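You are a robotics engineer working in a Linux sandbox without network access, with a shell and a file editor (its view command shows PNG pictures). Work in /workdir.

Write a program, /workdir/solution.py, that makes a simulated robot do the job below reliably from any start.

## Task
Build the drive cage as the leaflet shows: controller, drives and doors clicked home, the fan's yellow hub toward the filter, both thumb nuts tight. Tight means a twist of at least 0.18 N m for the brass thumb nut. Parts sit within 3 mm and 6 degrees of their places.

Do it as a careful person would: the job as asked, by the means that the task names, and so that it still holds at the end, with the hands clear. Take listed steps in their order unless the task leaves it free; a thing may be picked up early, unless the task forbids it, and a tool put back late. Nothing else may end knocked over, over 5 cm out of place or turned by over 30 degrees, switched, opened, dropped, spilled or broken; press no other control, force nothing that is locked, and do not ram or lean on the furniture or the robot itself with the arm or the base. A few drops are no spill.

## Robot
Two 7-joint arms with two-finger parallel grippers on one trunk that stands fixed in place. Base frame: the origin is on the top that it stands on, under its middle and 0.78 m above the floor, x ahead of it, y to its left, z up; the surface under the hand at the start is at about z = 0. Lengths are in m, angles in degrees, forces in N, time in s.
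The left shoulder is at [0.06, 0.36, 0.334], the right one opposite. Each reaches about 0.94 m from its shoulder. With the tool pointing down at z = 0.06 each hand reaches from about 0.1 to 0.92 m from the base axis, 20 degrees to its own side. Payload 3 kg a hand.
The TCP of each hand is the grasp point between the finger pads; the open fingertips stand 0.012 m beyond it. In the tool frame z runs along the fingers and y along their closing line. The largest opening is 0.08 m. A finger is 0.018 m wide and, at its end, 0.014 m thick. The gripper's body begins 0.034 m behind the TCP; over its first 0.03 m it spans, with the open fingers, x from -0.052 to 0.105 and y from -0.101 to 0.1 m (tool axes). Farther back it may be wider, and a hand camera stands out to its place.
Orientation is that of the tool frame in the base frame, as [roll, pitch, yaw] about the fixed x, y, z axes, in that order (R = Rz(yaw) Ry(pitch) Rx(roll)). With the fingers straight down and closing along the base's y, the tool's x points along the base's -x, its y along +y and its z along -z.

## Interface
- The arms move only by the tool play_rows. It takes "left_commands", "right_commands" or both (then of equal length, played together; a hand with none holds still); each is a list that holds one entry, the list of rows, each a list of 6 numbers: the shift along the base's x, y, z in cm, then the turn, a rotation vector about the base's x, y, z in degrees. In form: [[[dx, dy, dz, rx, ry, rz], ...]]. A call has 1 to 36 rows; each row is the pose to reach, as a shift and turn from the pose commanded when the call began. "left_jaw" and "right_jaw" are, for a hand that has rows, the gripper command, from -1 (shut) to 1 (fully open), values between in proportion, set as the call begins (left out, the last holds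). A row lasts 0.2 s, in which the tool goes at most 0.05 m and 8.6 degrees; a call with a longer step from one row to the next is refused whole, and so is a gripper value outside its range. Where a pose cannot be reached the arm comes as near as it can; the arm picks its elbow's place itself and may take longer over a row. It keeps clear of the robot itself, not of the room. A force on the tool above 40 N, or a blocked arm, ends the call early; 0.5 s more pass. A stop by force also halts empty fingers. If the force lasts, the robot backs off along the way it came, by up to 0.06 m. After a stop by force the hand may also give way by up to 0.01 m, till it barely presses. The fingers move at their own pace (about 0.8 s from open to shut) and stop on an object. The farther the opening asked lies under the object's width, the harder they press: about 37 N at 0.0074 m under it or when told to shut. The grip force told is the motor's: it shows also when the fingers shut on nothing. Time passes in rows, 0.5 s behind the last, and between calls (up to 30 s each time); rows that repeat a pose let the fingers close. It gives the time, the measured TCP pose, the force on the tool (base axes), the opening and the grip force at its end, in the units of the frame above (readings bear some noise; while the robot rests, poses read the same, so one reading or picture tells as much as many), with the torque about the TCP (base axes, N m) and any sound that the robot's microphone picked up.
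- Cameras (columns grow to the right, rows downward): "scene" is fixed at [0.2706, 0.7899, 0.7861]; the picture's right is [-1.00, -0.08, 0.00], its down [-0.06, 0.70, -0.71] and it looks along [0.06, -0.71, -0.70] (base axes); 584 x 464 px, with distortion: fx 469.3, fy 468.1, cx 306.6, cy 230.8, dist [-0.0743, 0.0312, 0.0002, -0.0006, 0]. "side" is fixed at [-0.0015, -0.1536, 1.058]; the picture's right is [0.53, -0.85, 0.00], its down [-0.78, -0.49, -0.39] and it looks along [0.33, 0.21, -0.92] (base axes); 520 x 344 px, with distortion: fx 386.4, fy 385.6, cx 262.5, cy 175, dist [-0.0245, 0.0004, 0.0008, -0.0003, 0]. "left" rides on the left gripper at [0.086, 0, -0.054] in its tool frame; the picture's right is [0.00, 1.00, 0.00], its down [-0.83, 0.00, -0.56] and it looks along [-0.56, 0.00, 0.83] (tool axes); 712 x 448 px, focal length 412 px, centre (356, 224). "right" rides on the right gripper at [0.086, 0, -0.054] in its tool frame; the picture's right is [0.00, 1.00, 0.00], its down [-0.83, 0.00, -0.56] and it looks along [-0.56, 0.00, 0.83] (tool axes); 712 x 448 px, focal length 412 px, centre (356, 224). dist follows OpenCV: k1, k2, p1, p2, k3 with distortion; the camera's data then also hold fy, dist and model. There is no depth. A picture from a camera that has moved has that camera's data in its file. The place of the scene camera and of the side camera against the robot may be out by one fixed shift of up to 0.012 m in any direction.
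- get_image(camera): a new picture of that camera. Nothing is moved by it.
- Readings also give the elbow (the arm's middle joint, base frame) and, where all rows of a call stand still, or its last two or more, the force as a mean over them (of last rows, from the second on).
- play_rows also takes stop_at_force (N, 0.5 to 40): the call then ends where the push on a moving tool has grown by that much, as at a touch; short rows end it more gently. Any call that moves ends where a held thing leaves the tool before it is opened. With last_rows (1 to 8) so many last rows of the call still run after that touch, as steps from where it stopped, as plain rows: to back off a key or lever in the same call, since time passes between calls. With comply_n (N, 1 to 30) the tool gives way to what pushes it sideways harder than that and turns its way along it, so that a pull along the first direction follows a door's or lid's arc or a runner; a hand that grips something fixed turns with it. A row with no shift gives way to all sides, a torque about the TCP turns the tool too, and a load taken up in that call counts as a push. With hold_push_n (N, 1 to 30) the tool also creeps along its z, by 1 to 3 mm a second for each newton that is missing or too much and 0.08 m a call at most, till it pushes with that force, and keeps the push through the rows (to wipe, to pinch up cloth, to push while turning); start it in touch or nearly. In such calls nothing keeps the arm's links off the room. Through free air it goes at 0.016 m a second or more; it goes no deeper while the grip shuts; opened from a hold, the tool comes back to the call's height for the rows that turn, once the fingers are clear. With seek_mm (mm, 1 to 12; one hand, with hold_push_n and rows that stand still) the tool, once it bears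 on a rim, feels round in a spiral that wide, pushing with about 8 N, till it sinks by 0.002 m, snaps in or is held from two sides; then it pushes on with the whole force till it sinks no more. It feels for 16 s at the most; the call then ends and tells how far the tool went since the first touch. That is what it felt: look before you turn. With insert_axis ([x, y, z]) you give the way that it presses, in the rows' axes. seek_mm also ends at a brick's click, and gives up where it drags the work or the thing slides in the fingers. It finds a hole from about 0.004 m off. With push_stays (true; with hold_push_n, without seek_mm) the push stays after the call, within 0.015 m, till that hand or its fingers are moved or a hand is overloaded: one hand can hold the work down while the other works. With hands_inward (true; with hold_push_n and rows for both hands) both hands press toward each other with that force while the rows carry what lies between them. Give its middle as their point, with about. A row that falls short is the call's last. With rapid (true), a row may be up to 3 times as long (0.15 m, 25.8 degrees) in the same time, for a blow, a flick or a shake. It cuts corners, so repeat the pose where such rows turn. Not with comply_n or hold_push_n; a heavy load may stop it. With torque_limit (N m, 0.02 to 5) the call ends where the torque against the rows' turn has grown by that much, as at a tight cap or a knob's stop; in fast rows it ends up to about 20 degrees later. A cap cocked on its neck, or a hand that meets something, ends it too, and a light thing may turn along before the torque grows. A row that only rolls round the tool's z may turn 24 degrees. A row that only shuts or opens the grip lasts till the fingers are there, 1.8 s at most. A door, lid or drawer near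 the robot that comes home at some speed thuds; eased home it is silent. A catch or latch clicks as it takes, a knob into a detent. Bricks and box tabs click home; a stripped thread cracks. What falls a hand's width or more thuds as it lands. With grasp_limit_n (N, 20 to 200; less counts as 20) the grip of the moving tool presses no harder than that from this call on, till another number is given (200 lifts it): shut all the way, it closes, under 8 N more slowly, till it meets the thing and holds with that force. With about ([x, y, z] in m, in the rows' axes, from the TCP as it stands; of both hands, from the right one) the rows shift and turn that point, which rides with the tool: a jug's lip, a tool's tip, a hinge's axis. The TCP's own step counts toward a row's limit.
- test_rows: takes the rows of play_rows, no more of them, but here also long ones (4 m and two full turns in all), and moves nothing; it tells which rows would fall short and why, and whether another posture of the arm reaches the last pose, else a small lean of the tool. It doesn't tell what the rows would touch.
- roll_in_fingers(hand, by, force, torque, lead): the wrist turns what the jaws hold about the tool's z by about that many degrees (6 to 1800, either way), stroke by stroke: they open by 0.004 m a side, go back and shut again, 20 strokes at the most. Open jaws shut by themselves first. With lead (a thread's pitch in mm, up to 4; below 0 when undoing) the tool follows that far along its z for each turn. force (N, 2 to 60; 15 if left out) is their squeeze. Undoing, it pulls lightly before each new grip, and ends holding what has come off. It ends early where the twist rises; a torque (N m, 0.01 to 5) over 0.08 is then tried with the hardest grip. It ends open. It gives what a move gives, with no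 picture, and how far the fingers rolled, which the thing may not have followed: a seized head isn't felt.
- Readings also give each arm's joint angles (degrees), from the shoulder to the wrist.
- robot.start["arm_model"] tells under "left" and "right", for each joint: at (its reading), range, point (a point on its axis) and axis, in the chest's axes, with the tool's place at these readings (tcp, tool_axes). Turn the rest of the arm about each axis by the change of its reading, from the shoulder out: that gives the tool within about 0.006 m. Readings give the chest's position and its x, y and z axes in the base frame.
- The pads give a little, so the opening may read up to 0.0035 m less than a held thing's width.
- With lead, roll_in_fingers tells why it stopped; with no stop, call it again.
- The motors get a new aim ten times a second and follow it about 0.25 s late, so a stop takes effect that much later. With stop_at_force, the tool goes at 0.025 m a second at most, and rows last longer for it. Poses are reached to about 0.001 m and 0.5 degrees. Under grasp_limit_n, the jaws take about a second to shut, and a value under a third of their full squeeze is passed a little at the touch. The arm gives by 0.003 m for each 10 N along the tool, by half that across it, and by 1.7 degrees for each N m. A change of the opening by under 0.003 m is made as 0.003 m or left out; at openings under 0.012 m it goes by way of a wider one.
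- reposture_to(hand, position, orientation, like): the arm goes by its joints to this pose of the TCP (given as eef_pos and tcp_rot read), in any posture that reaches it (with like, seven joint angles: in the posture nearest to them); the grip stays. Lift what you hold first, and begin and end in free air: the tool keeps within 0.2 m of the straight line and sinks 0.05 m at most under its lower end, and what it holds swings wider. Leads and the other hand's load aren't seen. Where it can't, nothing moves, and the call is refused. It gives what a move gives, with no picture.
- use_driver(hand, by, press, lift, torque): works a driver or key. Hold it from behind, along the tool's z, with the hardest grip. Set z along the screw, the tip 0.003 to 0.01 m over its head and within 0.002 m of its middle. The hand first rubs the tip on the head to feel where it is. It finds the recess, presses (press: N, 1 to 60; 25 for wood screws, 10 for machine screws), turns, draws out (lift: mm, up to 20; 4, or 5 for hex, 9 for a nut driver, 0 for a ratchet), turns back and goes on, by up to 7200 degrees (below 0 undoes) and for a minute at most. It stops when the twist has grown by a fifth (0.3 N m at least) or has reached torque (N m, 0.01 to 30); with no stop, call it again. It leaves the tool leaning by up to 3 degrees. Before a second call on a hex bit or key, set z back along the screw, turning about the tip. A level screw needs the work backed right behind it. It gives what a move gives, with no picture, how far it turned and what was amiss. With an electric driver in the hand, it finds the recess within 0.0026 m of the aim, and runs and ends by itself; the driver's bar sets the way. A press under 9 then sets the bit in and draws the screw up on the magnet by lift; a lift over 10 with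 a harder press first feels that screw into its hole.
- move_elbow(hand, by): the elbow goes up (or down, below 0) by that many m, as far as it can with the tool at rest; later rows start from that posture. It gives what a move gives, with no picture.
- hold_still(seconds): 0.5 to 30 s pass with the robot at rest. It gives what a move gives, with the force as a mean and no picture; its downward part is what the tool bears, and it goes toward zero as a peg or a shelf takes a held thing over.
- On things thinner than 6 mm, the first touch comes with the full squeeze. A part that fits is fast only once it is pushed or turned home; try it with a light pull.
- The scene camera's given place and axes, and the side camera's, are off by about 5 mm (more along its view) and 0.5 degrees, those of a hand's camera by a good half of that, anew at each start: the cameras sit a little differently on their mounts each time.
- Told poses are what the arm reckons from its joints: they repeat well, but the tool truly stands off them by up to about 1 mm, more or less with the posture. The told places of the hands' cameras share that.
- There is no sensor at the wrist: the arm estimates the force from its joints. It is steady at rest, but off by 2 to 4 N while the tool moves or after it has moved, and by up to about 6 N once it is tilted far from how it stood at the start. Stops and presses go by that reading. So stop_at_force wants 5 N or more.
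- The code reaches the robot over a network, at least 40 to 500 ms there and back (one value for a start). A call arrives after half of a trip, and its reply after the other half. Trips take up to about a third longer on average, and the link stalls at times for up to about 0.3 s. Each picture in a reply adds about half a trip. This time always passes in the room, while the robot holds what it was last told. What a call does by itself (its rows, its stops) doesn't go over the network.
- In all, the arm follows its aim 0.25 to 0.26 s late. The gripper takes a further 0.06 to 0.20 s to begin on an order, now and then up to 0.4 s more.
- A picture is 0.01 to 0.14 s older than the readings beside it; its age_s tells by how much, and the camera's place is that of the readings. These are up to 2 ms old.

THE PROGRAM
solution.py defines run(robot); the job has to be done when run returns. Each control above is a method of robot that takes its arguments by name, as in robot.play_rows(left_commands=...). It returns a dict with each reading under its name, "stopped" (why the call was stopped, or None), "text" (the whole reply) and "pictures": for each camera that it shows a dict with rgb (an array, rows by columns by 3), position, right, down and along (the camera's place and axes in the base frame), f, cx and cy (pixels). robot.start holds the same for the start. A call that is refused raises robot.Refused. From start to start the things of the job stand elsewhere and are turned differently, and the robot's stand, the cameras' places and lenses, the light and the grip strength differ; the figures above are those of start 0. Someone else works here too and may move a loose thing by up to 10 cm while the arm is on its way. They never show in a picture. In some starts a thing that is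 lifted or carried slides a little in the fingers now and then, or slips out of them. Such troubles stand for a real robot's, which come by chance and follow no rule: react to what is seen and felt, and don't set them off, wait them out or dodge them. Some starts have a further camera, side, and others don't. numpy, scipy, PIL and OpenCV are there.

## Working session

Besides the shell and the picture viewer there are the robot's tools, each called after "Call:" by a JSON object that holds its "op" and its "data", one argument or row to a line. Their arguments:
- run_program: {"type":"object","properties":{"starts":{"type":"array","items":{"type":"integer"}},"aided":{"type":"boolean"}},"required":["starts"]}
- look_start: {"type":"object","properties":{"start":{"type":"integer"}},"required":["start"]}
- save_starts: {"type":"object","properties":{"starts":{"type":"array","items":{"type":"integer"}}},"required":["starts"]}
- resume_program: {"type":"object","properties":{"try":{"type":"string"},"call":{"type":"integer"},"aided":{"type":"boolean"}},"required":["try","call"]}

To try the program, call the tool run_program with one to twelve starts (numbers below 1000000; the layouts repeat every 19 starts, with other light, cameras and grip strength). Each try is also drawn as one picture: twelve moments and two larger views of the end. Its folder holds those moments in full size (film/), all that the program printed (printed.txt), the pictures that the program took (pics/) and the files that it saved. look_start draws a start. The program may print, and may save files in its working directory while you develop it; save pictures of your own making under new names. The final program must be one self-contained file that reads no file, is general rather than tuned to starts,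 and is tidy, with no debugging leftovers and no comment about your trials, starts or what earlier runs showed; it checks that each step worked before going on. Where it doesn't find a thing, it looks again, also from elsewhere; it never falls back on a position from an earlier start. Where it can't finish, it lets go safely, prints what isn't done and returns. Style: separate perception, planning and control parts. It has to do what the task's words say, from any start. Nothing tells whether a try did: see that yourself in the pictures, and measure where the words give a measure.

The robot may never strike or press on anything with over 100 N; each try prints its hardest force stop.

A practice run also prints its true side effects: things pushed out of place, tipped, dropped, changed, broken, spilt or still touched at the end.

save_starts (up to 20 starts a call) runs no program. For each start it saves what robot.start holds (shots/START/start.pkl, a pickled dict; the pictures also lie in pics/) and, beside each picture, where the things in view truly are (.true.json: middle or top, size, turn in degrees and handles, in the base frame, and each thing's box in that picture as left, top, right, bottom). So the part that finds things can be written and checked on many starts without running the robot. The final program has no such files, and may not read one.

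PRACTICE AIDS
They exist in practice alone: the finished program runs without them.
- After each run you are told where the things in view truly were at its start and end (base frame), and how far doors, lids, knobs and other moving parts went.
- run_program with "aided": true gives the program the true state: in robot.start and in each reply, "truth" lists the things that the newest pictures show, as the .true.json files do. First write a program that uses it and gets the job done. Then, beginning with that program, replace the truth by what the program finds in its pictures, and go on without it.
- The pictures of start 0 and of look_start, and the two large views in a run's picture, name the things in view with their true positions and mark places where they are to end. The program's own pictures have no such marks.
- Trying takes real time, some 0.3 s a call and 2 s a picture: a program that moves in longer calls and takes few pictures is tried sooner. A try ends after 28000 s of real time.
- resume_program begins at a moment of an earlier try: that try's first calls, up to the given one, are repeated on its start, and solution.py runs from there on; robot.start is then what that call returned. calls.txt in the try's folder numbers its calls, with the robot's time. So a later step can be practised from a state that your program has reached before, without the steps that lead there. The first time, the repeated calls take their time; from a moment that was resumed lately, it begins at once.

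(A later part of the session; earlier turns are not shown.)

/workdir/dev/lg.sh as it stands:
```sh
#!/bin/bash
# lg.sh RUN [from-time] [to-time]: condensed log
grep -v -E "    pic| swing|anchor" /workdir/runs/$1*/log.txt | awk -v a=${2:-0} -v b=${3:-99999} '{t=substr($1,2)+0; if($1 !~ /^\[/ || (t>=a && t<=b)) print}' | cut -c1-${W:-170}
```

```bash
cd /workdir; cat src/j_motion.py; cat src/f_kinematics.py
```

```text
# ======================================================================================
# Control
# ======================================================================================

EMPTY_GAP = 0.0004  # shut fingers with nothing between them read less than this
TOUCH = 12.0  # newtons for a stop at a touch
NUT_TWIST, NUT_LEAD = 0.3, 1.0  # N m and mm


class Trouble(Exception):
    """A step didn't go as planned."""


class NoWay(Trouble):
    """An arm finds no route, or can't follow a straight line."""


class Refusal(Trouble):
    """The robot refused a call, and nothing has moved."""


def nearest_rotation(matrix):
    left, _, right = np.linalg.svd(np.asarray(matrix, float))
    return left @ right


def row_between(start, pose):
    """A row for play_rows: the shift in centimetres and the rotation vector in degrees."""
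    spin = rotation_vector(pose[:3, :3] @ start[:3, :3].T)
    return np.r_[100 * (pose - start)[:3, 3], np.degrees(spin)].tolist()


def camera_axes(data):
    return nearest_rotation(np.c_[data["right"], data["down"], data["along"]])


class Arm:
    """The state of one arm. `aim` is the commanded pose, `tool` the measured one, and `haven` the last one that a
    route led to."""

    def __init__(self, hand, start):
        self.hand, self.load, self.grasp, self.opening = hand, None, None, 0.08
        chest = frame(start["chest position"], nearest_rotation(np.transpose(start["chest axes"])))
        self.linkage = Linkage(start["arm_model"][hand], chest)
        self.body = ArmBody(self.linkage)
        self.side = np.sign(self.linkage.shoulder[1])
        self.read(start)
        self.aim = self.haven = self.tool
        camera = start["pictures"][hand]
        self.mount = inverse(self.tool) @ frame(camera["position"], camera_axes(camera))

    def read(self, reply):
        def value(name):
            return np.array(reply[f"{self.hand}_{name}"], float)

        self.q, self.gap = value("joint angles"), float(value("finger_gap"))
        self.force = value("force")  #D
        self.tool = frame(value("eef_pos"), Rotation.from_euler("xyz", value("tcp_rot"), degrees=True).as_matrix())
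        if self.load:
            self.load.pose = self.tool @ inverse(self.grasp.hold)

    def take(self, thing, grasp):
        """Notes that the fingers hold a thing where it now is."""
        thing.doubts *= thing is self.load
        self.load, self.grasp = thing, copy.copy(grasp)
        self.grasp.hold = inverse(thing.pose) @ self.tool

    def gear(self):
        """The hand and what it holds, in the tool frame."""
        held = HULLS[self.load.kind].at(inverse(self.grasp.hold)) if self.load else NO_BOXES
        return hand_boxes(self.gap) + held

    def boxes(self):
        return self.body.boxes(self.q) + self.gear().at(self.tool)

    def holds_well(self):
        return self.grasp.fits(self.gap)


class Motion:
    """Moves the arms and takes their pictures."""

    def __init__(self, robot, arms, planner):
        self.robot, self.arms, self.planner = robot, arms, planner
        self.clicks = 0

    def call(self, control, **arguments):
        log_before()  #D
        try:
            reply = getattr(self.robot, control)(**arguments)
        except self.robot.Refused as refusal:
            raise Refusal(f"the robot refused {control}: {refusal}") from refusal
        for arm in self.arms:
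            arm.read(reply)
        self.clicks += any(sound in str(reply.get("heard")) for sound in ("snap", "click"))
        log_reply(control, reply)  #D
        return reply

    def snap(self, arm):
        reply = self.robot.get_image(camera=arm.hand)
        data = reply["pictures"][arm.hand]
        other = self.planner.partner(arm)
        tool = frame(arm.tool[:3, 3], camera_axes(data) @ arm.mount[:3, :3].T)
        fingers = fingers_shape(arm.gap)
        around = MAST + arm.body.base + other.body.base + arm.body.boxes(arm.q, slice(3)) + other.boxes()
        picture = Picture(data, arm.hand, tool, arm.gap,
                          [(fingers, tool), (fingers_shape(other.gap), other.tool), (PALM_SHAPE, other.tool)],
                          [carry(tool, solid.corners) for solid in fingers.solids] + list(around.corners()))
        log_picture(reply, picture)  #D
        return picture

    def move(self, arm, *goals, step=0.04, guard=None, opening=None):
        """Moves in straight lines through the goals. With `guard` it stops where the force has grown by so many
        newtons, and returns whether it got there."""
        poses = trace(arm.aim, *goals, step=step, turn_step=min(8.0, 400 * step))
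        while poses:
            start, batch, poses = arm.aim, poses[:35], poses[35:]
            arguments = {f"{arm.hand}_commands": [[row_between(start, pose) for pose in batch + batch[-1:]]]}
            if guard:
                arguments["stop_at_force"] = guard
            if opening is not None:
                arguments[f"{arm.hand}_jaw"], arm.opening = float(np.clip(opening / 0.04 - 1, -1, 1)), opening
            reply = self.call("play_rows", **arguments)
            stopped, arm.aim = reply["stopped"], batch[-1]
            if stopped:
                self.stopped_on(arm, trace(start, *batch, step=0.2 * MM), stopped)
                if guard and "the force on the tool" in stopped:
                    return False
                raise Trouble(f"the {arm.hand} arm was stopped: {stopped}")
            distance, angle = gap_between(arm.aim, arm.tool)
            if "out of reach" in reply["text"] and (distance > 0.002 or angle > 1.5):
                arm.aim = arm.tool
                raise NoWay(f"the {arm.hand} arm fell short")
        return True

    @staticmethod
    def stopped_on(arm, line, why):
        """After a stop the commanded pose is the measured one, or the nearest to it on the line."""
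        nearest = min(line, key=lambda pose: np.linalg.norm(pose[:3, 3] - arm.tool[:3, 3]))
        arm.aim = nearest if "row's line" in why else arm.tool

    def set_fingers(self, arm, opening):
        if abs(opening - arm.gap) > MM:
            self.move(arm, arm.aim, opening=opening)

    def wipe(self, arm, offset, push):
        """Slides the tool sideways over what it touches, pressing down on it, and lifts it off."""
        rows = [[*(100 * share * offset), 0, 0, 0, 0] for share in np.clip(np.linspace(-0.3, 1.1, 22), 0, 1)]
        self.call("play_rows", hold_push_n=push, insert_axis=[0, 0, -1], **{f"{arm.hand}_commands": [rows]})
        log(" wiped", arm.tool, arm.force)  #D
        self.call("play_rows", **{f"{arm.hand}_commands": [[[0, 0, 2, 0, 0, 0]] * 3]})
        arm.aim = arm.tool

    def screw(self, arm, degrees):
        """Turns a nut between the fingers clockwise, following its thread. Returns whether the twist rose."""
        reply = self.call("roll_in_fingers", hand=arm.hand, by=float(degrees), force=15, torque=NUT_TWIST,
                          lead=NUT_LEAD)
        self.note_roll(arm)
        log(" roll", reply["text"][:reply["text"].index("t: ")], reply["stopped"], arm.tool)  #D
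        return "rose to the torque" in reply["text"]

    def wrench(self, arm, torque):
        """Grips a nut hard and turns it slowly by a few degrees. Returns whether the twist reached a torque."""
        spare = arm.linkage.range[6, 1] - arm.q[6]
        self.move(arm, arm.aim @ turn("z", min(0.0, spare - 45)), opening=NUT_OPENING)
        self.move(arm, arm.aim, opening=0.0)
        gripped, rows = arm.gap > 0.015, [[0, 0, 0, 0, 0, -angle] for angle in range(1, 17)]
        reply = self.call("play_rows", torque_limit=torque, **{f"{arm.hand}_commands": [rows]})
        self.note_roll(arm)
        self.move(arm, arm.aim, opening=NUT_OPENING)
        return gripped and "the torque grew" in str(reply["stopped"])

    @staticmethod
    def note_roll(arm):
        arm.aim = frame(arm.tool[:3, 3], (arm.aim @ turn("z", heading(inverse(arm.aim) @ arm.tool)))[:3, :3])
        arm.opening = arm.gap

    def swing(self, arm, posture, pose):
        """Goes by the joints to a pose. Returns False if the robot refuses."""
        try:
            reply = self.call("reposture_to", hand=arm.hand, position=pose[:3, 3].tolist(), like=posture.tolist(),
                              orientation=Rotation.from_matrix(pose[:3, :3]).as_euler("xyz", degrees=True).tolist())
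        except Refusal:
            log("refused", arm.hand, arm.q, posture, traceback.format_exc().splitlines()[-1][-260:])  #D
            return False
        log(" swing", arm.hand, np.abs(arm.q - posture).max())  #D
        distance, angle = gap_between(pose, arm.tool)
        arm.aim = pose
        if reply["stopped"] or distance > 0.004 or angle > 2.5:
            arm.aim = arm.tool
            raise Trouble(f"the {arm.hand} arm didn't get there: {reply['stopped']}")
        arm.haven = pose
        return True

    def swing_partly(self, arm, posture):
        """Goes as much of the way to a posture as the robot agrees to. Returns False if that is none."""
        return any(self.swing(arm, q, arm.linkage.state(q)[0][0])
                   for q in (arm.q + share * (posture - arm.q) for share in (0.5, 0.25)) if np.abs(q - arm.q).max() > 6)

    def reach(self, way, may_disturb=True):
        """Brings an arm to the start of a way. The other arm stands aside where it is too near."""
        arm, planner = way.arm, self.planner
        partner, room, banned, refused = planner.partner(arm), planner.room([arm.load]), [], False
        needed = planner.whole_sweep(arm, way.postures, way.gear)
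        for _ in range(14):
            around = room if may_disturb else room + partner.boxes().grown(8)
            near = planner.shortcut(way, around)
            route = [] if near is not None else planner.route(arm, way.postures[0], arm.gear(), around, banned)
            if route is None:
                break
            postures = near if near is not None else np.vstack(list(map(joint_trace, [arm.q] + route, route)))
            if may_disturb and not self.stand_aside(partner, needed + planner.whole_sweep(arm, postures, arm.gear())):
                may_disturb = False
                if not (self.stand_aside(partner, needed) or self.park(arm) and self.stand_aside(partner, needed)):
                    break
            elif near is not None:
                self.move(arm, way.poses[0])
                return
            elif self.swing(arm, route[0], way.poses[0] if len(route) == 1 else arm.linkage.state(route[0])[0][0]):
                if len(route) == 1:
                    return
                banned = []
            elif may_disturb and not refused:
                refused = True
                self.park(partner, (needed + planner.whole_sweep(arm, postures, arm.gear())).grown(80))
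            elif not self.swing_partly(arm, route[0]):
                banned.append(route[0])
        raise NoWay(f"there is no free way for the {arm.hand} arm")

    def reach_any(self, ways, may_disturb=True):
        """Goes to the first of a few ways that there is a route to; returns it, or None."""
        for way in itertools.islice(ways, 4):
            try:
                self.reach(way, may_disturb)
                return way
            except NoWay:
                pass
        return None

    def park(self, arm, avoid=NO_BOXES):
        """Takes an arm to a waiting posture outside some room. Returns False if it can't."""
        ways = self.planner.parkings(arm, avoid + self.planner.partner(arm).boxes().grown(12))
        return self.reach_any(ways, may_disturb=False) is not None

    def stand_aside(self, arm, needed):
        """Gets an arm out of the room that the other one needs, by a wide margin if that is possible."""
        return (needed.clears(arm.boxes(), 0.025) or self.park(arm, needed.grown(35))
                or needed.clears(arm.boxes(), 0.7 * ARMS_MARGIN) or self.park(arm, needed.grown(ARMS_MARGIN / MM)))

    def rise(self, arm):
        """Takes a hand up into free air by the first of some straight ways that is clear."""
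        room = self.planner.room([arm.load])
        for back in (0.0, 0.04, 0.1):
            away = arm.aim @ shift(z=-back)
            poses = [away, raised(away, arm.gear())]
            hands = hand_boxes(arm.gap).at(trace(arm.aim, *poses))
            if hands.clearance(room) > min(0.0, hand_boxes(arm.gap).at(arm.aim).clearance(room)) - MM:
                break
        else:
            poses = [raised(arm.aim, arm.gear())]
        try:
            self.move(arm, *poses, step=0.02)
        except NoWay:
            self.park(arm)
        if not self.planner.sweep(arm, arm.q, arm.gear()).clears(room, -5 * MM):
            self.move(arm, arm.haven, step=0.02, guard=TOUCH)


# ======================================================================================
# Planning
# ======================================================================================

DOWN = frame((0, 0, 0), np.diag([-1.0, 1.0, -1.0]))  # the tool pointing down, its camera toward the robot


class Linkage:
    """The kinematics of one arm. Joint angles are in degrees, and all methods take many postures at once."""

    def __init__(self, model, chest):
        self.zero, self.range = np.array(model["at"], float), np.array(model["range"], float)
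        self.points = carry(chest, model["point"])
        self.axes = unit(model["axis"]) @ chest[:3, :3].T
        self.tool = chest @ frame(model["tcp"], Rotation.from_matrix(np.array(model["tool_axes"]).T).as_matrix())
        self.cross = np.cross(np.eye(3)[None], self.axes[:, None])
        self.shoulder = self.points[0]

    def links(self, q):
        """How each link has moved from where it is in the model: rotations and shifts."""
        angles = np.radians(np.atleast_2d(q) - self.zero)[..., None, None]
        turns = np.eye(3) + np.sin(angles) * self.cross + (1 - np.cos(angles)) * (self.cross @ self.cross)
        shifts = self.points - np.einsum("njab,jb->nja", turns, self.points)
        for j in range(1, 7):
            shifts[:, j] = shifts[:, j - 1] + np.einsum("nab,nb->na", turns[:, j - 1], shifts[:, j])
            turns[:, j] = turns[:, j - 1] @ turns[:, j]
        return turns, shifts

    def state(self, q):
        """Tool poses, and the points and directions of the joints' axes."""
        turns, shifts = self.links(q)
        tools = np.tile(np.eye(4), (len(turns), 1, 1))
        tools[:, :3, :3] = turns[:, 6] @ self.tool[:3, :3]
        tools[:, :3, 3] = turns[:, 6] @ self.tool[:3, 3] + shifts[:, 6]
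        points, axes = (np.einsum("njab,jb->nja", turns, vectors) for vectors in (self.points, self.axes))
        return tools, points + shifts, axes

    def follow(self, q, poses):
        """The paths that the arm takes along tool poses from each first posture, by least change. Those on which
        it falls short or comes near a limit are left out."""
        paths = np.atleast_2d(q)[:, None].astype(float)
        for goal in poses:
            q = paths[:, -1]
            for _ in range(5):
                tools, points, axes = self.state(q)
                turns = np.cross(tools[:, :3, :3], goal[:3, :3], axisa=1, axisb=0).sum(1) / 2
                errors = np.c_[goal[:3, 3] - tools[:, :3, 3], turns][..., None]
                if np.abs(errors).max(initial=0) < 5e-4:
                    break
                rates = np.concatenate([np.cross(axes, tools[:, None, :3, 3] - points), axes], 2)
                damped = rates.transpose(0, 2, 1) @ rates + 1e-5 * np.eye(6)
                q = q + np.degrees(rates @ np.linalg.solve(damped, errors))[..., 0]
            good = (np.abs(errors).max((1, 2)) < 2e-3) & (self.leeway(q) > 3) & (np.abs(q - paths[:, -1]).max(1) < 35)
            paths = np.concatenate([paths, q[:, None]], 1)[good]
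        return paths

    def postures(self, goal):
        """All postures for a tool pose, found for a row of angles of the last joint; the easiest first."""
        shoulder, elbow, wrist = self.points[0], self.points[3], self.points[4]
        last = np.radians(np.arange(self.range[6, 0] + 6, self.range[6, 1] - 5, 4.0) - self.zero[6])
        moved = goal @ inverse(self.tool)
        undo = self.spin(6, -last)
        sixth = moved[:3, :3] @ undo
        centre = carry(moved, self.points[6] + undo @ (wrist - self.points[6]))
        upper, fore = (v - self.axes[3] * (v @ self.axes[3]) for v in (shoulder - elbow, wrist - elbow))
        cosine = (upper @ upper + fore @ fore - np.sum((centre - shoulder) ** 2, 1)) / (
            2 * np.linalg.norm(upper) * np.linalg.norm(fore))
        folded = self.angle_about(3, fore, upper)
        bend = folded - np.sign(folded) * np.arccos(np.clip(cosine, -1, 1))
        seen_from_wrist = np.einsum("nba,nb->na", sixth, shoulder - centre)
        seen_from_forearm = elbow - wrist + self.spin(3, -bend) @ (shoulder - elbow)
        found = []
        for wrist_side, shoulder_side in grid(pm(1), pm(1)):
            q5, q6, wrist_fits = self.two_turns(4, 5, seen_from_wrist, seen_from_forearm, wrist_side)
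            third = sixth @ self.spin(5, -q6) @ self.spin(4, -q5) @ self.spin(3, -bend)
            q1, q2, _ = self.two_turns(0, 1, np.tile(self.axes[2], (len(last), 1)), third @ self.axes[2], shoulder_side)
            rest = self.spin(1, -q2) @ self.spin(0, -q1) @ third
            q3 = self.angle_about(2, self.axes[3], rest @ self.axes[3])
            q = self.zero + np.degrees(np.c_[q1, q2, q3, bend, q5, q6, last])
            q = wrapped(q - self.range.mean(1)) + self.range.mean(1)
            found.append(q[wrist_fits & (np.abs(cosine) < 1) & (self.leeway(q) > 4)])
        found = np.vstack(found)
        return found[np.argsort(self.strain(found))] if len(found) else found

    def spin(self, joint, angles):
        angles, cross = angles[:, None, None], self.cross[joint]
        return np.eye(3) + np.sin(angles) * cross + (1 - np.cos(angles)) * (cross @ cross)

    def angle_about(self, joint, a, b):
        axis = self.axes[joint]
        return np.arctan2(np.cross(a, b) @ axis, np.sum(a * b, -1) - (a @ axis) * (b @ axis))

    def two_turns(self, outer, inner, a, b, side):
        """The angles of two joints at right angles that turn the vectors a into b."""
        u, v = self.axes[outer], self.axes[inner]
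        rest = np.sum(a * a, 1) - (b @ u) ** 2 - (a @ v) ** 2
        between = np.outer(b @ u, u) + np.outer(a @ v, v) + side * np.outer(np.sqrt(np.abs(rest)), np.cross(u, v))
        return self.angle_about(outer, between, b), self.angle_about(inner, a, between), rest > 0

    def strain(self, q):
        """How awkward postures are: a swung-out elbow, a twisted wrist, joints near their limits."""
        axes = self.state(q)[2]
        near = np.maximum(0, 1 - np.minimum(q - self.range[:, 0], self.range[:, 1] - q) / [30, 30, 30, 12, 30, 25, 30])
        return 1.5 * np.abs(axes[:, 3, 2]) + np.abs(q[:, 2]) / 200 + np.abs(q[:, 4]) / 300 + 2 * np.sum(near ** 2, 1)

    def leeway(self, q):
        """Degrees from the nearest joint limit."""
        return np.minimum(q - self.range[:, 0], self.range[:, 1] - q).min(-1)
```

```bash
cd /workdir; W=170 dev/lg.sh 048_start54 1000 2000 | head -120; grep -n "refused" runs/048_start54/printed.txt | head -3; ls runs/048_start54
```

```text
[1008 787]    ! play_rows stopped in row 17 (right hand): FORCE (line) {'heard': 'snap'} [ 1.2  0.1 -0.3] [ 0.9  0.4 -1.6]
[1008 787]  pressed 20.00 -0.02 [ 0.9  0.4 -1.6] 1
[1012 790]  check (0.9348813867432872, 182) <-0.2 0.2 -0.3|-0.6 1.1 0.6>
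[1012 790] === fill door 22.00
[1012 805] pick door right <273.7 -423.8 10.9|-38.8 -89.9 -170.3> hold <10.0 -18.3 21.2|-159.2 54.1 17.1> 0.05
[1029 810] track door 0.91 168 <0.1 0.6 -0.2|-0.5 -0.1 -0.0>
[1036 812] track door 0.79 276 <0.0 -0.1 0.1|0.1 -0.0 0.0>
[1043 814]  grip 0.00 32.00 [0.4 0.1 0.1]
[1045 815] TROUBLE the fingers didn't close on it
[1045 815] === fill door 22.00
[1050 828] pick door right <273.4 -424.2 11.0|-164.4 -89.9 -45.1> hold <10.0 -18.3 21.1|180.0 44.1 -0.0> 0.05
[1064 833] track door 0.59 92 <-1.3 4.9 0.4|1.6 -24.9 -0.7>
[1064 834] track door 0.59 92 <-1.3 4.9 0.4|1.6 -24.9 -0.7>
[1064 834] TROUBLE it isn't where it was
[1064 834] === fill door 22.00
[1078 840] found door 0.74 <270.5 -428.6 8.9|178.4 -64.8 -26.4>
[1078 841] track door 1.00 332 <0.6 0.2 -0.5|0.3 0.1 0.5>
[1078 852] pick door right <270.2 -428.7 9.7|179.7 -65.0 -27.6> hold <17.0 5.1 -4.8|-91.5 4.3 72.2> 0.02
[1094 856] track door 0.74 106 <0.4 -0.6 0.7|-0.2 0.0 0.2>
[1101 860] track door 0.67 197 <-0.0 -0.0 -0.0|-0.1 -0.1 0.0>
[1110 862]  grip 12.60 7.80 [1.8 0.9 0.2]
[1114 865] set down <420.0 -485.0 11.0|90.0 -90.0 0.0>
[1128 871] pick door right <420.0 -485.0 11.0|90.0 -90.0 0.0> hold <4.0 -18.0 12.0|180.0 -80.0 180.0> 0.04
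[1134 873] track door 0.80 147 <-0.0 0.4 4.4|1.1 0.0 0.1>
[1141 875] track door 0.71 257 <0.1 -0.1 -0.5|-0.6 0.0 0.2>
[1148 877]  grip 31.20 32.00 [-0.4 -0.2  0. ]
[1153 880]  held 1.00 63 <0.4 0.5 -0.5|0.1 -0.0 -0.3>
[1153 881] set down <420.0 -485.0 13.9|-0.0 -35.0 60.0>
[1168 886] pick door right <420.0 -485.0 13.9|-0.0 -35.0 60.0> hold <0.0 -18.0 15.0|180.0 15.0 0.0> 0.04
[1173 888] track door 0.98 174 <-0.1 0.6 0.1|0.1 -0.0 0.3>
[1179 890] track door 0.89 317 <0.0 -0.3 -0.1|-0.3 -0.0 -0.1>
[1187 892]  grip 31.20 32.00 [-0.2  0.8  0.6]
[1197 897]  observer <338.3 179.0 325.2|-179.9 20.6 90.0>
[1197 899]  held 0.77 224 <0.1 -0.7 0.0|0.3 -0.5 0.4>
[1204 903]  held 0.67 128 <-0.1 -0.1 0.0|0.2 -0.1 0.5>
[1204 903]  miss 0.91 <0.2 0.3 0.4|0.5 -0.3 0.6>
[1209 905]  lowered 1.38 0.00 -0.00 [0.5 0.  0.5]
[1214 908]  check (0.9136455785084296, 174) <0.1 0.1 0.9|-0.5 0.2 0.4>
[1226 911]    ! play_rows stopped in row 17 (right hand): FORCE (line) {'heard': 'snap'} [ 0.1 -0.1 -0.6] [1.6 0.1 0.1]
[1226 911]  pressed 20.00 -0.43 [1.6 0.1 0.1] 1
[1230 915]  check (0.945424982873566, 192) <-0.2 0.2 -0.4|-0.7 1.1 0.3>
[1230 915] === fill bar 0.00
[1230 915] pick bar right <474.4 -220.5 19.1|0.0 -0.2 93.0> hold <-38.0 0.0 4.0|180.0 0.0 180.0> 0.03
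[1237 917] track bar 0.82 236 <0.1 0.0 -0.0|-0.0 0.2 0.1>
[1244 919] track bar 0.86 487 <-0.0 -0.4 0.0|-0.0 0.1 0.1>
[1251 921]  grip 17.40 18.00 [-0.7 -0.6  0.6]
[1260 925]  observer <360.7 201.6 325.6|-179.8 20.6 89.9>
[1260 927]  held 0.94 374 <-0.1 0.5 0.9|-0.1 -0.0 0.0>
[1265 931]  held 0.94 335 <0.1 -0.2 0.4|-0.1 0.1 -0.0>
[1265 931]  miss 0.78 <-0.2 0.2 0.0|-0.1 0.3 0.1>
[1271 933]  lowered 7.60 7.00 -0.00 [ 0.2 -0.1 -1.3]
[1276 936]  check (0.9484781319743385, 578) <-0.3 0.0 1.1|-0.1 0.4 0.1>
[1276 936] === fill nut -100.00
[1276 938] pick nut left <196.8 -80.0 6.6|0.1 -0.1 -6.8> hold <0.0 0.0 7.5|180.0 0.0 -30.0> 0.04
[1290 942] track nut 0.98 76 <-0.5 -0.1 -0.1|-0.1 0.1 3.1>
[1297 945] track nut 0.90 139 <0.0 0.2 0.1|0.0 -0.0 -1.4>
[1304 946]  grip 25.20 25.60 [ 0.8 -0.2 -1.4]
[1317 953]  observer <363.9 -40.1 325.9|179.9 20.6 -90.3>
[1317 955]  held 0.86 101 <1.0 0.0 1.2|-0.2 -1.0 -0.0>
[1322 959]  held 0.80 87 <-0.3 -0.0 0.1|-0.1 0.3 -0.1>
[1322 959]  miss 0.23 <-0.2 0.0 0.0|0.1 0.4 -0.1>
[1328 961]    ! play_rows stopped in row 5 (left hand): FORCE (line)  [ 0.7 -0.1 -0.8] [ 0.4 -1.3  0.9]
[1328 961]  lowered 6.86 5.00 0.00 [ 0.7 -0.1 -0.8]
[1367 979]    ! roll_in_fingers  {'fingers rolled': 540.0, 'strokes': 5} [-0.7 -0.9  0.5] [ 0.1 -1.5  0.6]
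[1367 979]  roll  None <362.2 130.1 162.1|-179.2 0.8 59.5>
[1370 981]  check (0.8058273648383886, 117) <-0.0 0.0 5.2|0.1 0.3 -0.2>
[1442 1015]    ! roll_in_fingers  {'fingers rolled': 900.0, 'strokes': 7} [ 0.1 -0.8 -0.3] [ 1.3  0.9 -1.2]
[1442 1015]  roll  None <361.2 129.5 162.8|-178.7 0.1 44.8>
[1502 1047]    ! roll_in_fingers the twist at the wrist rose to the torque asked for {'fingers rolled': 750.0, 'strokes': 7} [ 0.9 -1.5  0.3] [ 1.2  0.9 -1.2]
[1502 1047]  roll  the twist at the wrist rose to the torque asked for <361.6 129.8 160.5|-178.1 0.6 52.3>
[1509 1050]    ! play_rows stopped in row 7 (left hand): the torque grew by the amount asked; the commanded pose is now the measured one  [-0.6 -1.8  0.5] [ 1.2  0.9 -1.1
[1514 1053]  check (0.8202274497338994, 51) <-0.3 0.4 1.1|0.5 0.4 -0.0>
[1514 1053] === fill nut 100.00
[1514 1054] pick nut right <434.4 -317.8 10.1|2.5 1.9 -1.2> hold <-0.3 0.4 12.0|-177.4 1.8 -178.7> 0.04
[1520 1057] track nut 0.53 27 <2.7 1.0 -3.5|-2.5 -1.9 -0.8>
[1520 1058] track nut 0.53 27 <2.7 1.0 -3.5|-2.5 -1.9 -0.8>
[1520 1058] TROUBLE it isn't where it was
[1520 1058] === fill nut 100.00
[1532 1062] found nut 0.40 <434.2 -316.6 13.8|1.4 1.6 0.4>
[1532 1064] track nut 0.70 104 <-0.1 -0.0 0.7|-1.4 -1.5 3.3>
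[1541 1067] track nut 0.72 102 <0.4 -0.1 0.0|-0.0 0.0 1.5>
[1549 1073]   tumbled <433.0 -317.4 18.3|138.1 6.2 130.1> 10.50 0.58 175 <434.5 -316.7 18.4|179.9 0.4 132.6> 30.00
[1549 1073]   tumbled <433.9 -317.3 18.4|154.0 10.3 162.0> 10.51 0.58 180 <434.5 -316.8 18.4|-179.3 -0.1 157.3> 30.00
[1549 1073]   tumbled <435.3 -315.7 15.6|28.8 -32.7 6.3> 10.26 0.72 197 <434.5 -316.8 14.4|-0.2 0.4 13.8> 30.00
[1549 1073]   tumbled <434.7 -315.6 19.4|-162.9 20.3 118.4> 10.32 0.60 182 <434.5 -316.7 18.4|-179.3 0.6 119.0> 30.00
[1549 1073]   tumbled <435.1 -316.3 14.3|27.0 -10.3 -25.2> 10.49 0.75 207 <434.5 -316.8 14.4|-1.0 0.4 -25.1> 30.00
[1549 1073]   tumbled <435.0 -316.2 14.9|-6.8 -32.7 49.3> 10.47 0.74 206 <434.5 -316.8 14.4|0.1 0.6 49.6> 30.00
[1549 1073]   tumbled <435.3 -315.9 14.6|37.6 11.5 -45.7> 10.61 0.73 201 <434.5 -316.8 14.4|-0.6 -0.1 -49.6> 30.00
[1549 1073]   tumbled <433.0 -316.7 14.0|11.3 28.3 10.4> 10.31 0.75 204 <434.4 -316.8 14.3|-0.4 1.7 10.5> 30.00
[1549 1074]   tumbled <434.0 -317.1 14.5|-22.9 21.7 -19.2> 10.49 0.73 200 <434.4 -316.8 14.3|-1.0 1.2 -11.0> 30.00
[1549 1074]   tumbled <434.1 -316.5 13.9|-0.1 15.4 -27.9> 10.62 0.74 205 <434.4 -316.8 14.4|-1.2 0.8 -24.7> 30.00
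[1549 1074] fallen nut <434.5 -316.7 14.5|0.1 0.1 5.2> (0.7450474150477415, 207) <434.5 -316.8 14.4|-1.0 0.4 -25.1>
[1549 1074] pick nut right <434.5 -316.7 14.5|0.1 0.1 5.2> hold <0.0 0.0 7.5|-180.0 0.0 -120.0> 0.04
[1557 1077] track nut 0.48 29 <-0.1 0.0 0.0|-0.1 -0.1 0.2>
[1565 1081] track nut 0.58 81 <0.3 -0.1 0.0|-0.1 0.0 -0.4>
[1573 1083]  grip 23.40 25.60 [ 0.5 -1.   0. ]
[1587 1091]  observer <361.7 100.7 326.2|180.0 20.6 90.0>
[1587 1094]  held 0.73 59 <0.0 0.0 0.9|-0.9 0.2 0.0>
[1592 1098]  held 0.68 54 <0.2 -0.2 -0.0|-0.0 -0.1 0.1>
[1592 1098]  miss 0.39 <0.2 -0.1 -0.2|-0.3 -0.1 0.1>
[1598 1100]  lowered 6.51 5.00 -0.00 [-0.4 -0.5  4.5]
[1628 1119]    ! roll_in_fingers  {'fingers rolled': 540.0, 'strokes': 4} [-0.7 -1.  -0.2] [ 1.   0.2 -0.1]
[1628 1119]  roll  None <361.7 -69.9 161.7|179.3 -1.1 149.8>
[1632 1122]  check (0.854120401966042, 128) <0.2 -0.2 4.5|-0.7 0.9 0.1>
[1704 1155]    ! roll_in_fingers  {'fingers rolled': 900.0, 'strokes': 6} [ 0.6 -1.9 -0.6] [ 0.3  0.3 -1.4]
[1704 1155]  roll  None <361.8 -69.7 162.3|179.4 0.2 134.5>
[1763 1189]    ! roll_in_fingers the twist at the wrist rose to the torque asked for {'fingers rolled': 696.0, 'strokes': 6} [ 0.7 -1.8 -0.7] [ 0.7 -0.4 -1.1]
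[1763 1189]  roll  the twist at the wrist rose to the torque asked for <361.5 -70.4 160.1|179.6 0.8 166.9>
[1768 1192]    ! play_rows stopped in row 3 (right hand): the torque grew by the amount asked; the commanded pose is now the measured one  [ 0.6 -1.9 -0.7] [ 0.8 -0.8 -0.
[1772 1195]  check (0.9085795906542622, 66) <0.1 0.2 -0.7|-0.7 0.0 -0.1>
calls.txt
film
film.png
log.txt
pics
printed.txt
record.pkl
solution.py
start.pkl
```

```bash
cd /workdir; cat runs/048_start54/printed.txt | head -40; ls runs/048_start54/pics | wc -l; ls runs/048_start54/film; sed -n 1,80p dev/lib.py
```

```text
door: there is no free way for the left arm
door: the fingers didn't close on it
door: it isn't where it was
nut: it isn't where it was
The drive cage is built.
real time 1197 s, robot 1781 s, 182 pictures
372
00_0s.png
01_47s.png
02_130s.png
03_183s.png
04_269s.png
05_382s.png
06_587s.png
07_810s.png
08_1062s.png
09_1247s.png
10_1520s.png
11_1781s.png
import glob, pickle, json, sys, os, time, tempfile
for _f in sorted(glob.glob('/workdir/src/*.py')): exec(compile(open(_f).read(), _f, 'exec'), globals())
_cwd=os.getcwd(); os.chdir(tempfile.mkdtemp()); exec(compile(open('/workdir/dev/debug.py').read(),'debug','exec'),globals()); os.chdir(_cwd)
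DEV['log']=sys.stdout
def log_before(): pass
class Still:
    class Refused(Exception): pass
    def __init__(s,start): s.start=start
def folder(run): return sorted(glob.glob('/workdir/runs/%s*'%run))[0]
_R={}
def records(run):
    if run not in _R: _R[run]=dev_records(folder(run))
    return _R[run]
def job_at(run,t=None,n=None):
    """the Job as it was at robot time t, or when picture n was taken"""
    R=records(run); j=Job(Still(pickle.load(open(folder(run)+'/start.pkl','rb')))); DEV['job']=j
    s=[r for r in R if r[0]=='picture' and r[1]==n][0][-1] if n else min([r[1] for r in R if r[0]=='state'][::-1],key=lambda s:abs(s['t']-t))
    dev_restore(j,s,True); return j
def picture(run,n,greys=None):
    R=records(run); _,_,d,hand,tool,gap,robot,truth,s=[r for r in R if r[0]=='picture' and r[1]==n][0]
    o=s['arms'][1-HANDS.index(hand)]; d=dict(d,rgb=cv2.imdecode(d['png'],1))
    p=Picture(d,hand,tool,gap,[(fingers_shape(gap),tool),(fingers_shape(o['gap']),o['tool']),(PALM_SHAPE,o['tool'])],robot); p.truth=truth; p.n=n
    if greys is None: greys=[r for r in R if r[0]=='picture'][-1][-1]['greys']
    if greys: p.balance(greys[hand])
    return p
def upright(im): return cv2.rotate(im,cv2.ROTATE_180)
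def to8(rgb,gamma=1.4): return np.ascontiguousarray((255*np.clip(rgb/255,0,1)**(1/gamma)).astype(np.uint8)[...,::-1])
def plain(p,s=.7):
    im=cv2.resize(upright(to8(p.rgb)),None,fx=s,fy=s,interpolation=cv2.INTER_AREA); cv2.putText(im,'%d %s'%(p.n,p.hand),(4,14),0,.45,(0,255,255)); return im
def show(outlines,poses,s=2,crop=True,pad=20):
    o=outlines[0]; im=cv2.resize(to8(o.sight.picture.rgb,1.5),None,fx=s,fy=s,interpolation=cv2.INTER_CUBIC); al=[]
    for o,T in zip(outlines,poses):
        px=o.pixels(T); m=o.matched(T); al.append(px)
        for u,g in zip((px+.5)*s-.5,m): cv2.circle(im,tuple(np.round(u*8).astype(int)),8,(0,255,255) if g else (255,0,255),-1,cv2.LINE_AA,3)
    al=np.vstack(al)
    if crop and len(al):
        lo=np.maximum((al.min(0)-pad)*s,0).astype(int); hi=((al.max(0)+pad)*s).astype(int); im=im[lo[1]:hi[1],lo[0]:hi[0]]
    return upright(im)
def crop(p,sight,point,half=60,s=3):
    u=p.project(carry(inverse(sight.camera),point)); x,y=np.clip(u,half,p.size-half).astype(int)
    im=upright(cv2.resize(to8(p.rgb[y-half:y+half,x-half:x+half],1.5),None,fx=s,fy=s,interpolation=cv2.INTER_CUBIC)); cv2.putText(im,'%d %s'%(p.n,p.hand),(4,14),0,.45,(0,255,255)); return im
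def sheet(ims,out='/workdir/v/a.png',width=1500):
    rows=[];cur=[];w=0
    for i in ims:
        if w+i.shape[1]>width and cur: rows.append(cur);cur=[];w=0
        cur.append(i[:,:width]);w+=i.shape[1]
    rows.append(cur); R=[]; width=max(sum(i.shape[1] for i in r) for r in rows)
    for r in rows:
        H=max(i.shape[0] for i in r); x=np.hstack([cv2.copyMakeBorder(i,0,H-i.shape[0],0,0,0) for i in r]); R.append(cv2.copyMakeBorder(x,0,0,0,width-x.shape[1],0))
    if os.path.exists(out): os.remove(out)
    cv2.imwrite(out,np.vstack(R))
def draw_boxes(im,B,proj,col=(0,255,255)):
    sg=np.array(list(itertools.product((-1,1),repeat=3)))
    for c,A,h in zip(B.centres,B.axes,B.halves):
        X=c+(sg*h)@A.T
        for i in range(8):
            for j in range(i):
                if np.abs(sg[i]-sg[j]).sum()==2:
                    u,ok=proj(X[i]+np.linspace(0,1,8)[:,None]*(X[j]-X[i])); u=u[ok]
                    if len(u)>1: cv2.polylines(im,[np.round(u).astype(np.int32)],False,col,1,cv2.LINE_AA)
def ortho_sheet(sc,things,res=.0025):
    x,y=np.meshgrid(np.arange(.9,-.08,-res),np.arange(.8,-.7,-res),indexing='ij'); X=np.stack([x,y,0*x],-1); im=np.zeros(x.shape+(3,),np.uint8); best=np.full(x.shape,9.)
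    for s in sc:
        p=s.sight.picture; l=carry(s.to_camera,X); px=p.project(l); at,seen=s.read(X); ok=p.shows(px)&(s.reach[at]>0); d=np.linalg.norm(X[...,:2]-s.sight.camera[:2,3],axis=-1); m=ok&(d<best); best[m]=d[m]
        im[m]=np.clip(p.rgb[at][m]*1.3,0,255)[:,::-1]
    for t in things:
        c=carry(t.pose,t.shape.corners); u=np.c_[(.8-c[:,1])/res,(.9-c[:,0])/res].astype(np.int32); cv2.polylines(im,[cv2.convexHull(u)],True,(255,0,255),1); cv2.putText(im,'%s%.2f'%(t.kind[:2],t.merit),tuple(int(w) for w in u.min(0)),0,.38,(0,255,255))
    return im

def match_truth(things,truth):
    out=[]; seen=[]
    for t in truth:
        if t['name'] in TRUE_NAMES.values() and not any(o['name']==t['name'] and np.allclose(o['centre'],t['centre'],atol=.003) for o in seen): seen.append(t)
    left=list(seen)
    for th in things:
        if th.kind not in TRUE_NAMES: continue
        c=[t for t in left if t['name']==TRUE_NAMES[th.kind] and np.linalg.norm(th.pose[:3,3]-t['centre'])<.008]
        if c: left.remove(c[0]); out.append('%s%.2f'%(th.kind[:2],th.merit))
        else: out.append('FALSE-%s%.2f(%d,%d,%d|%d)'%(th.kind,th.merit,*(th.pose[:3,3]*1e3),tilt_of(th.pose)))
    return ' '.join(out+['MISS-%s(%d,%d,%d|%d)'%(t['name'].split()[-1],*(np.array(t['centre'])*1e3),t['tilt']) for t in left])
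```

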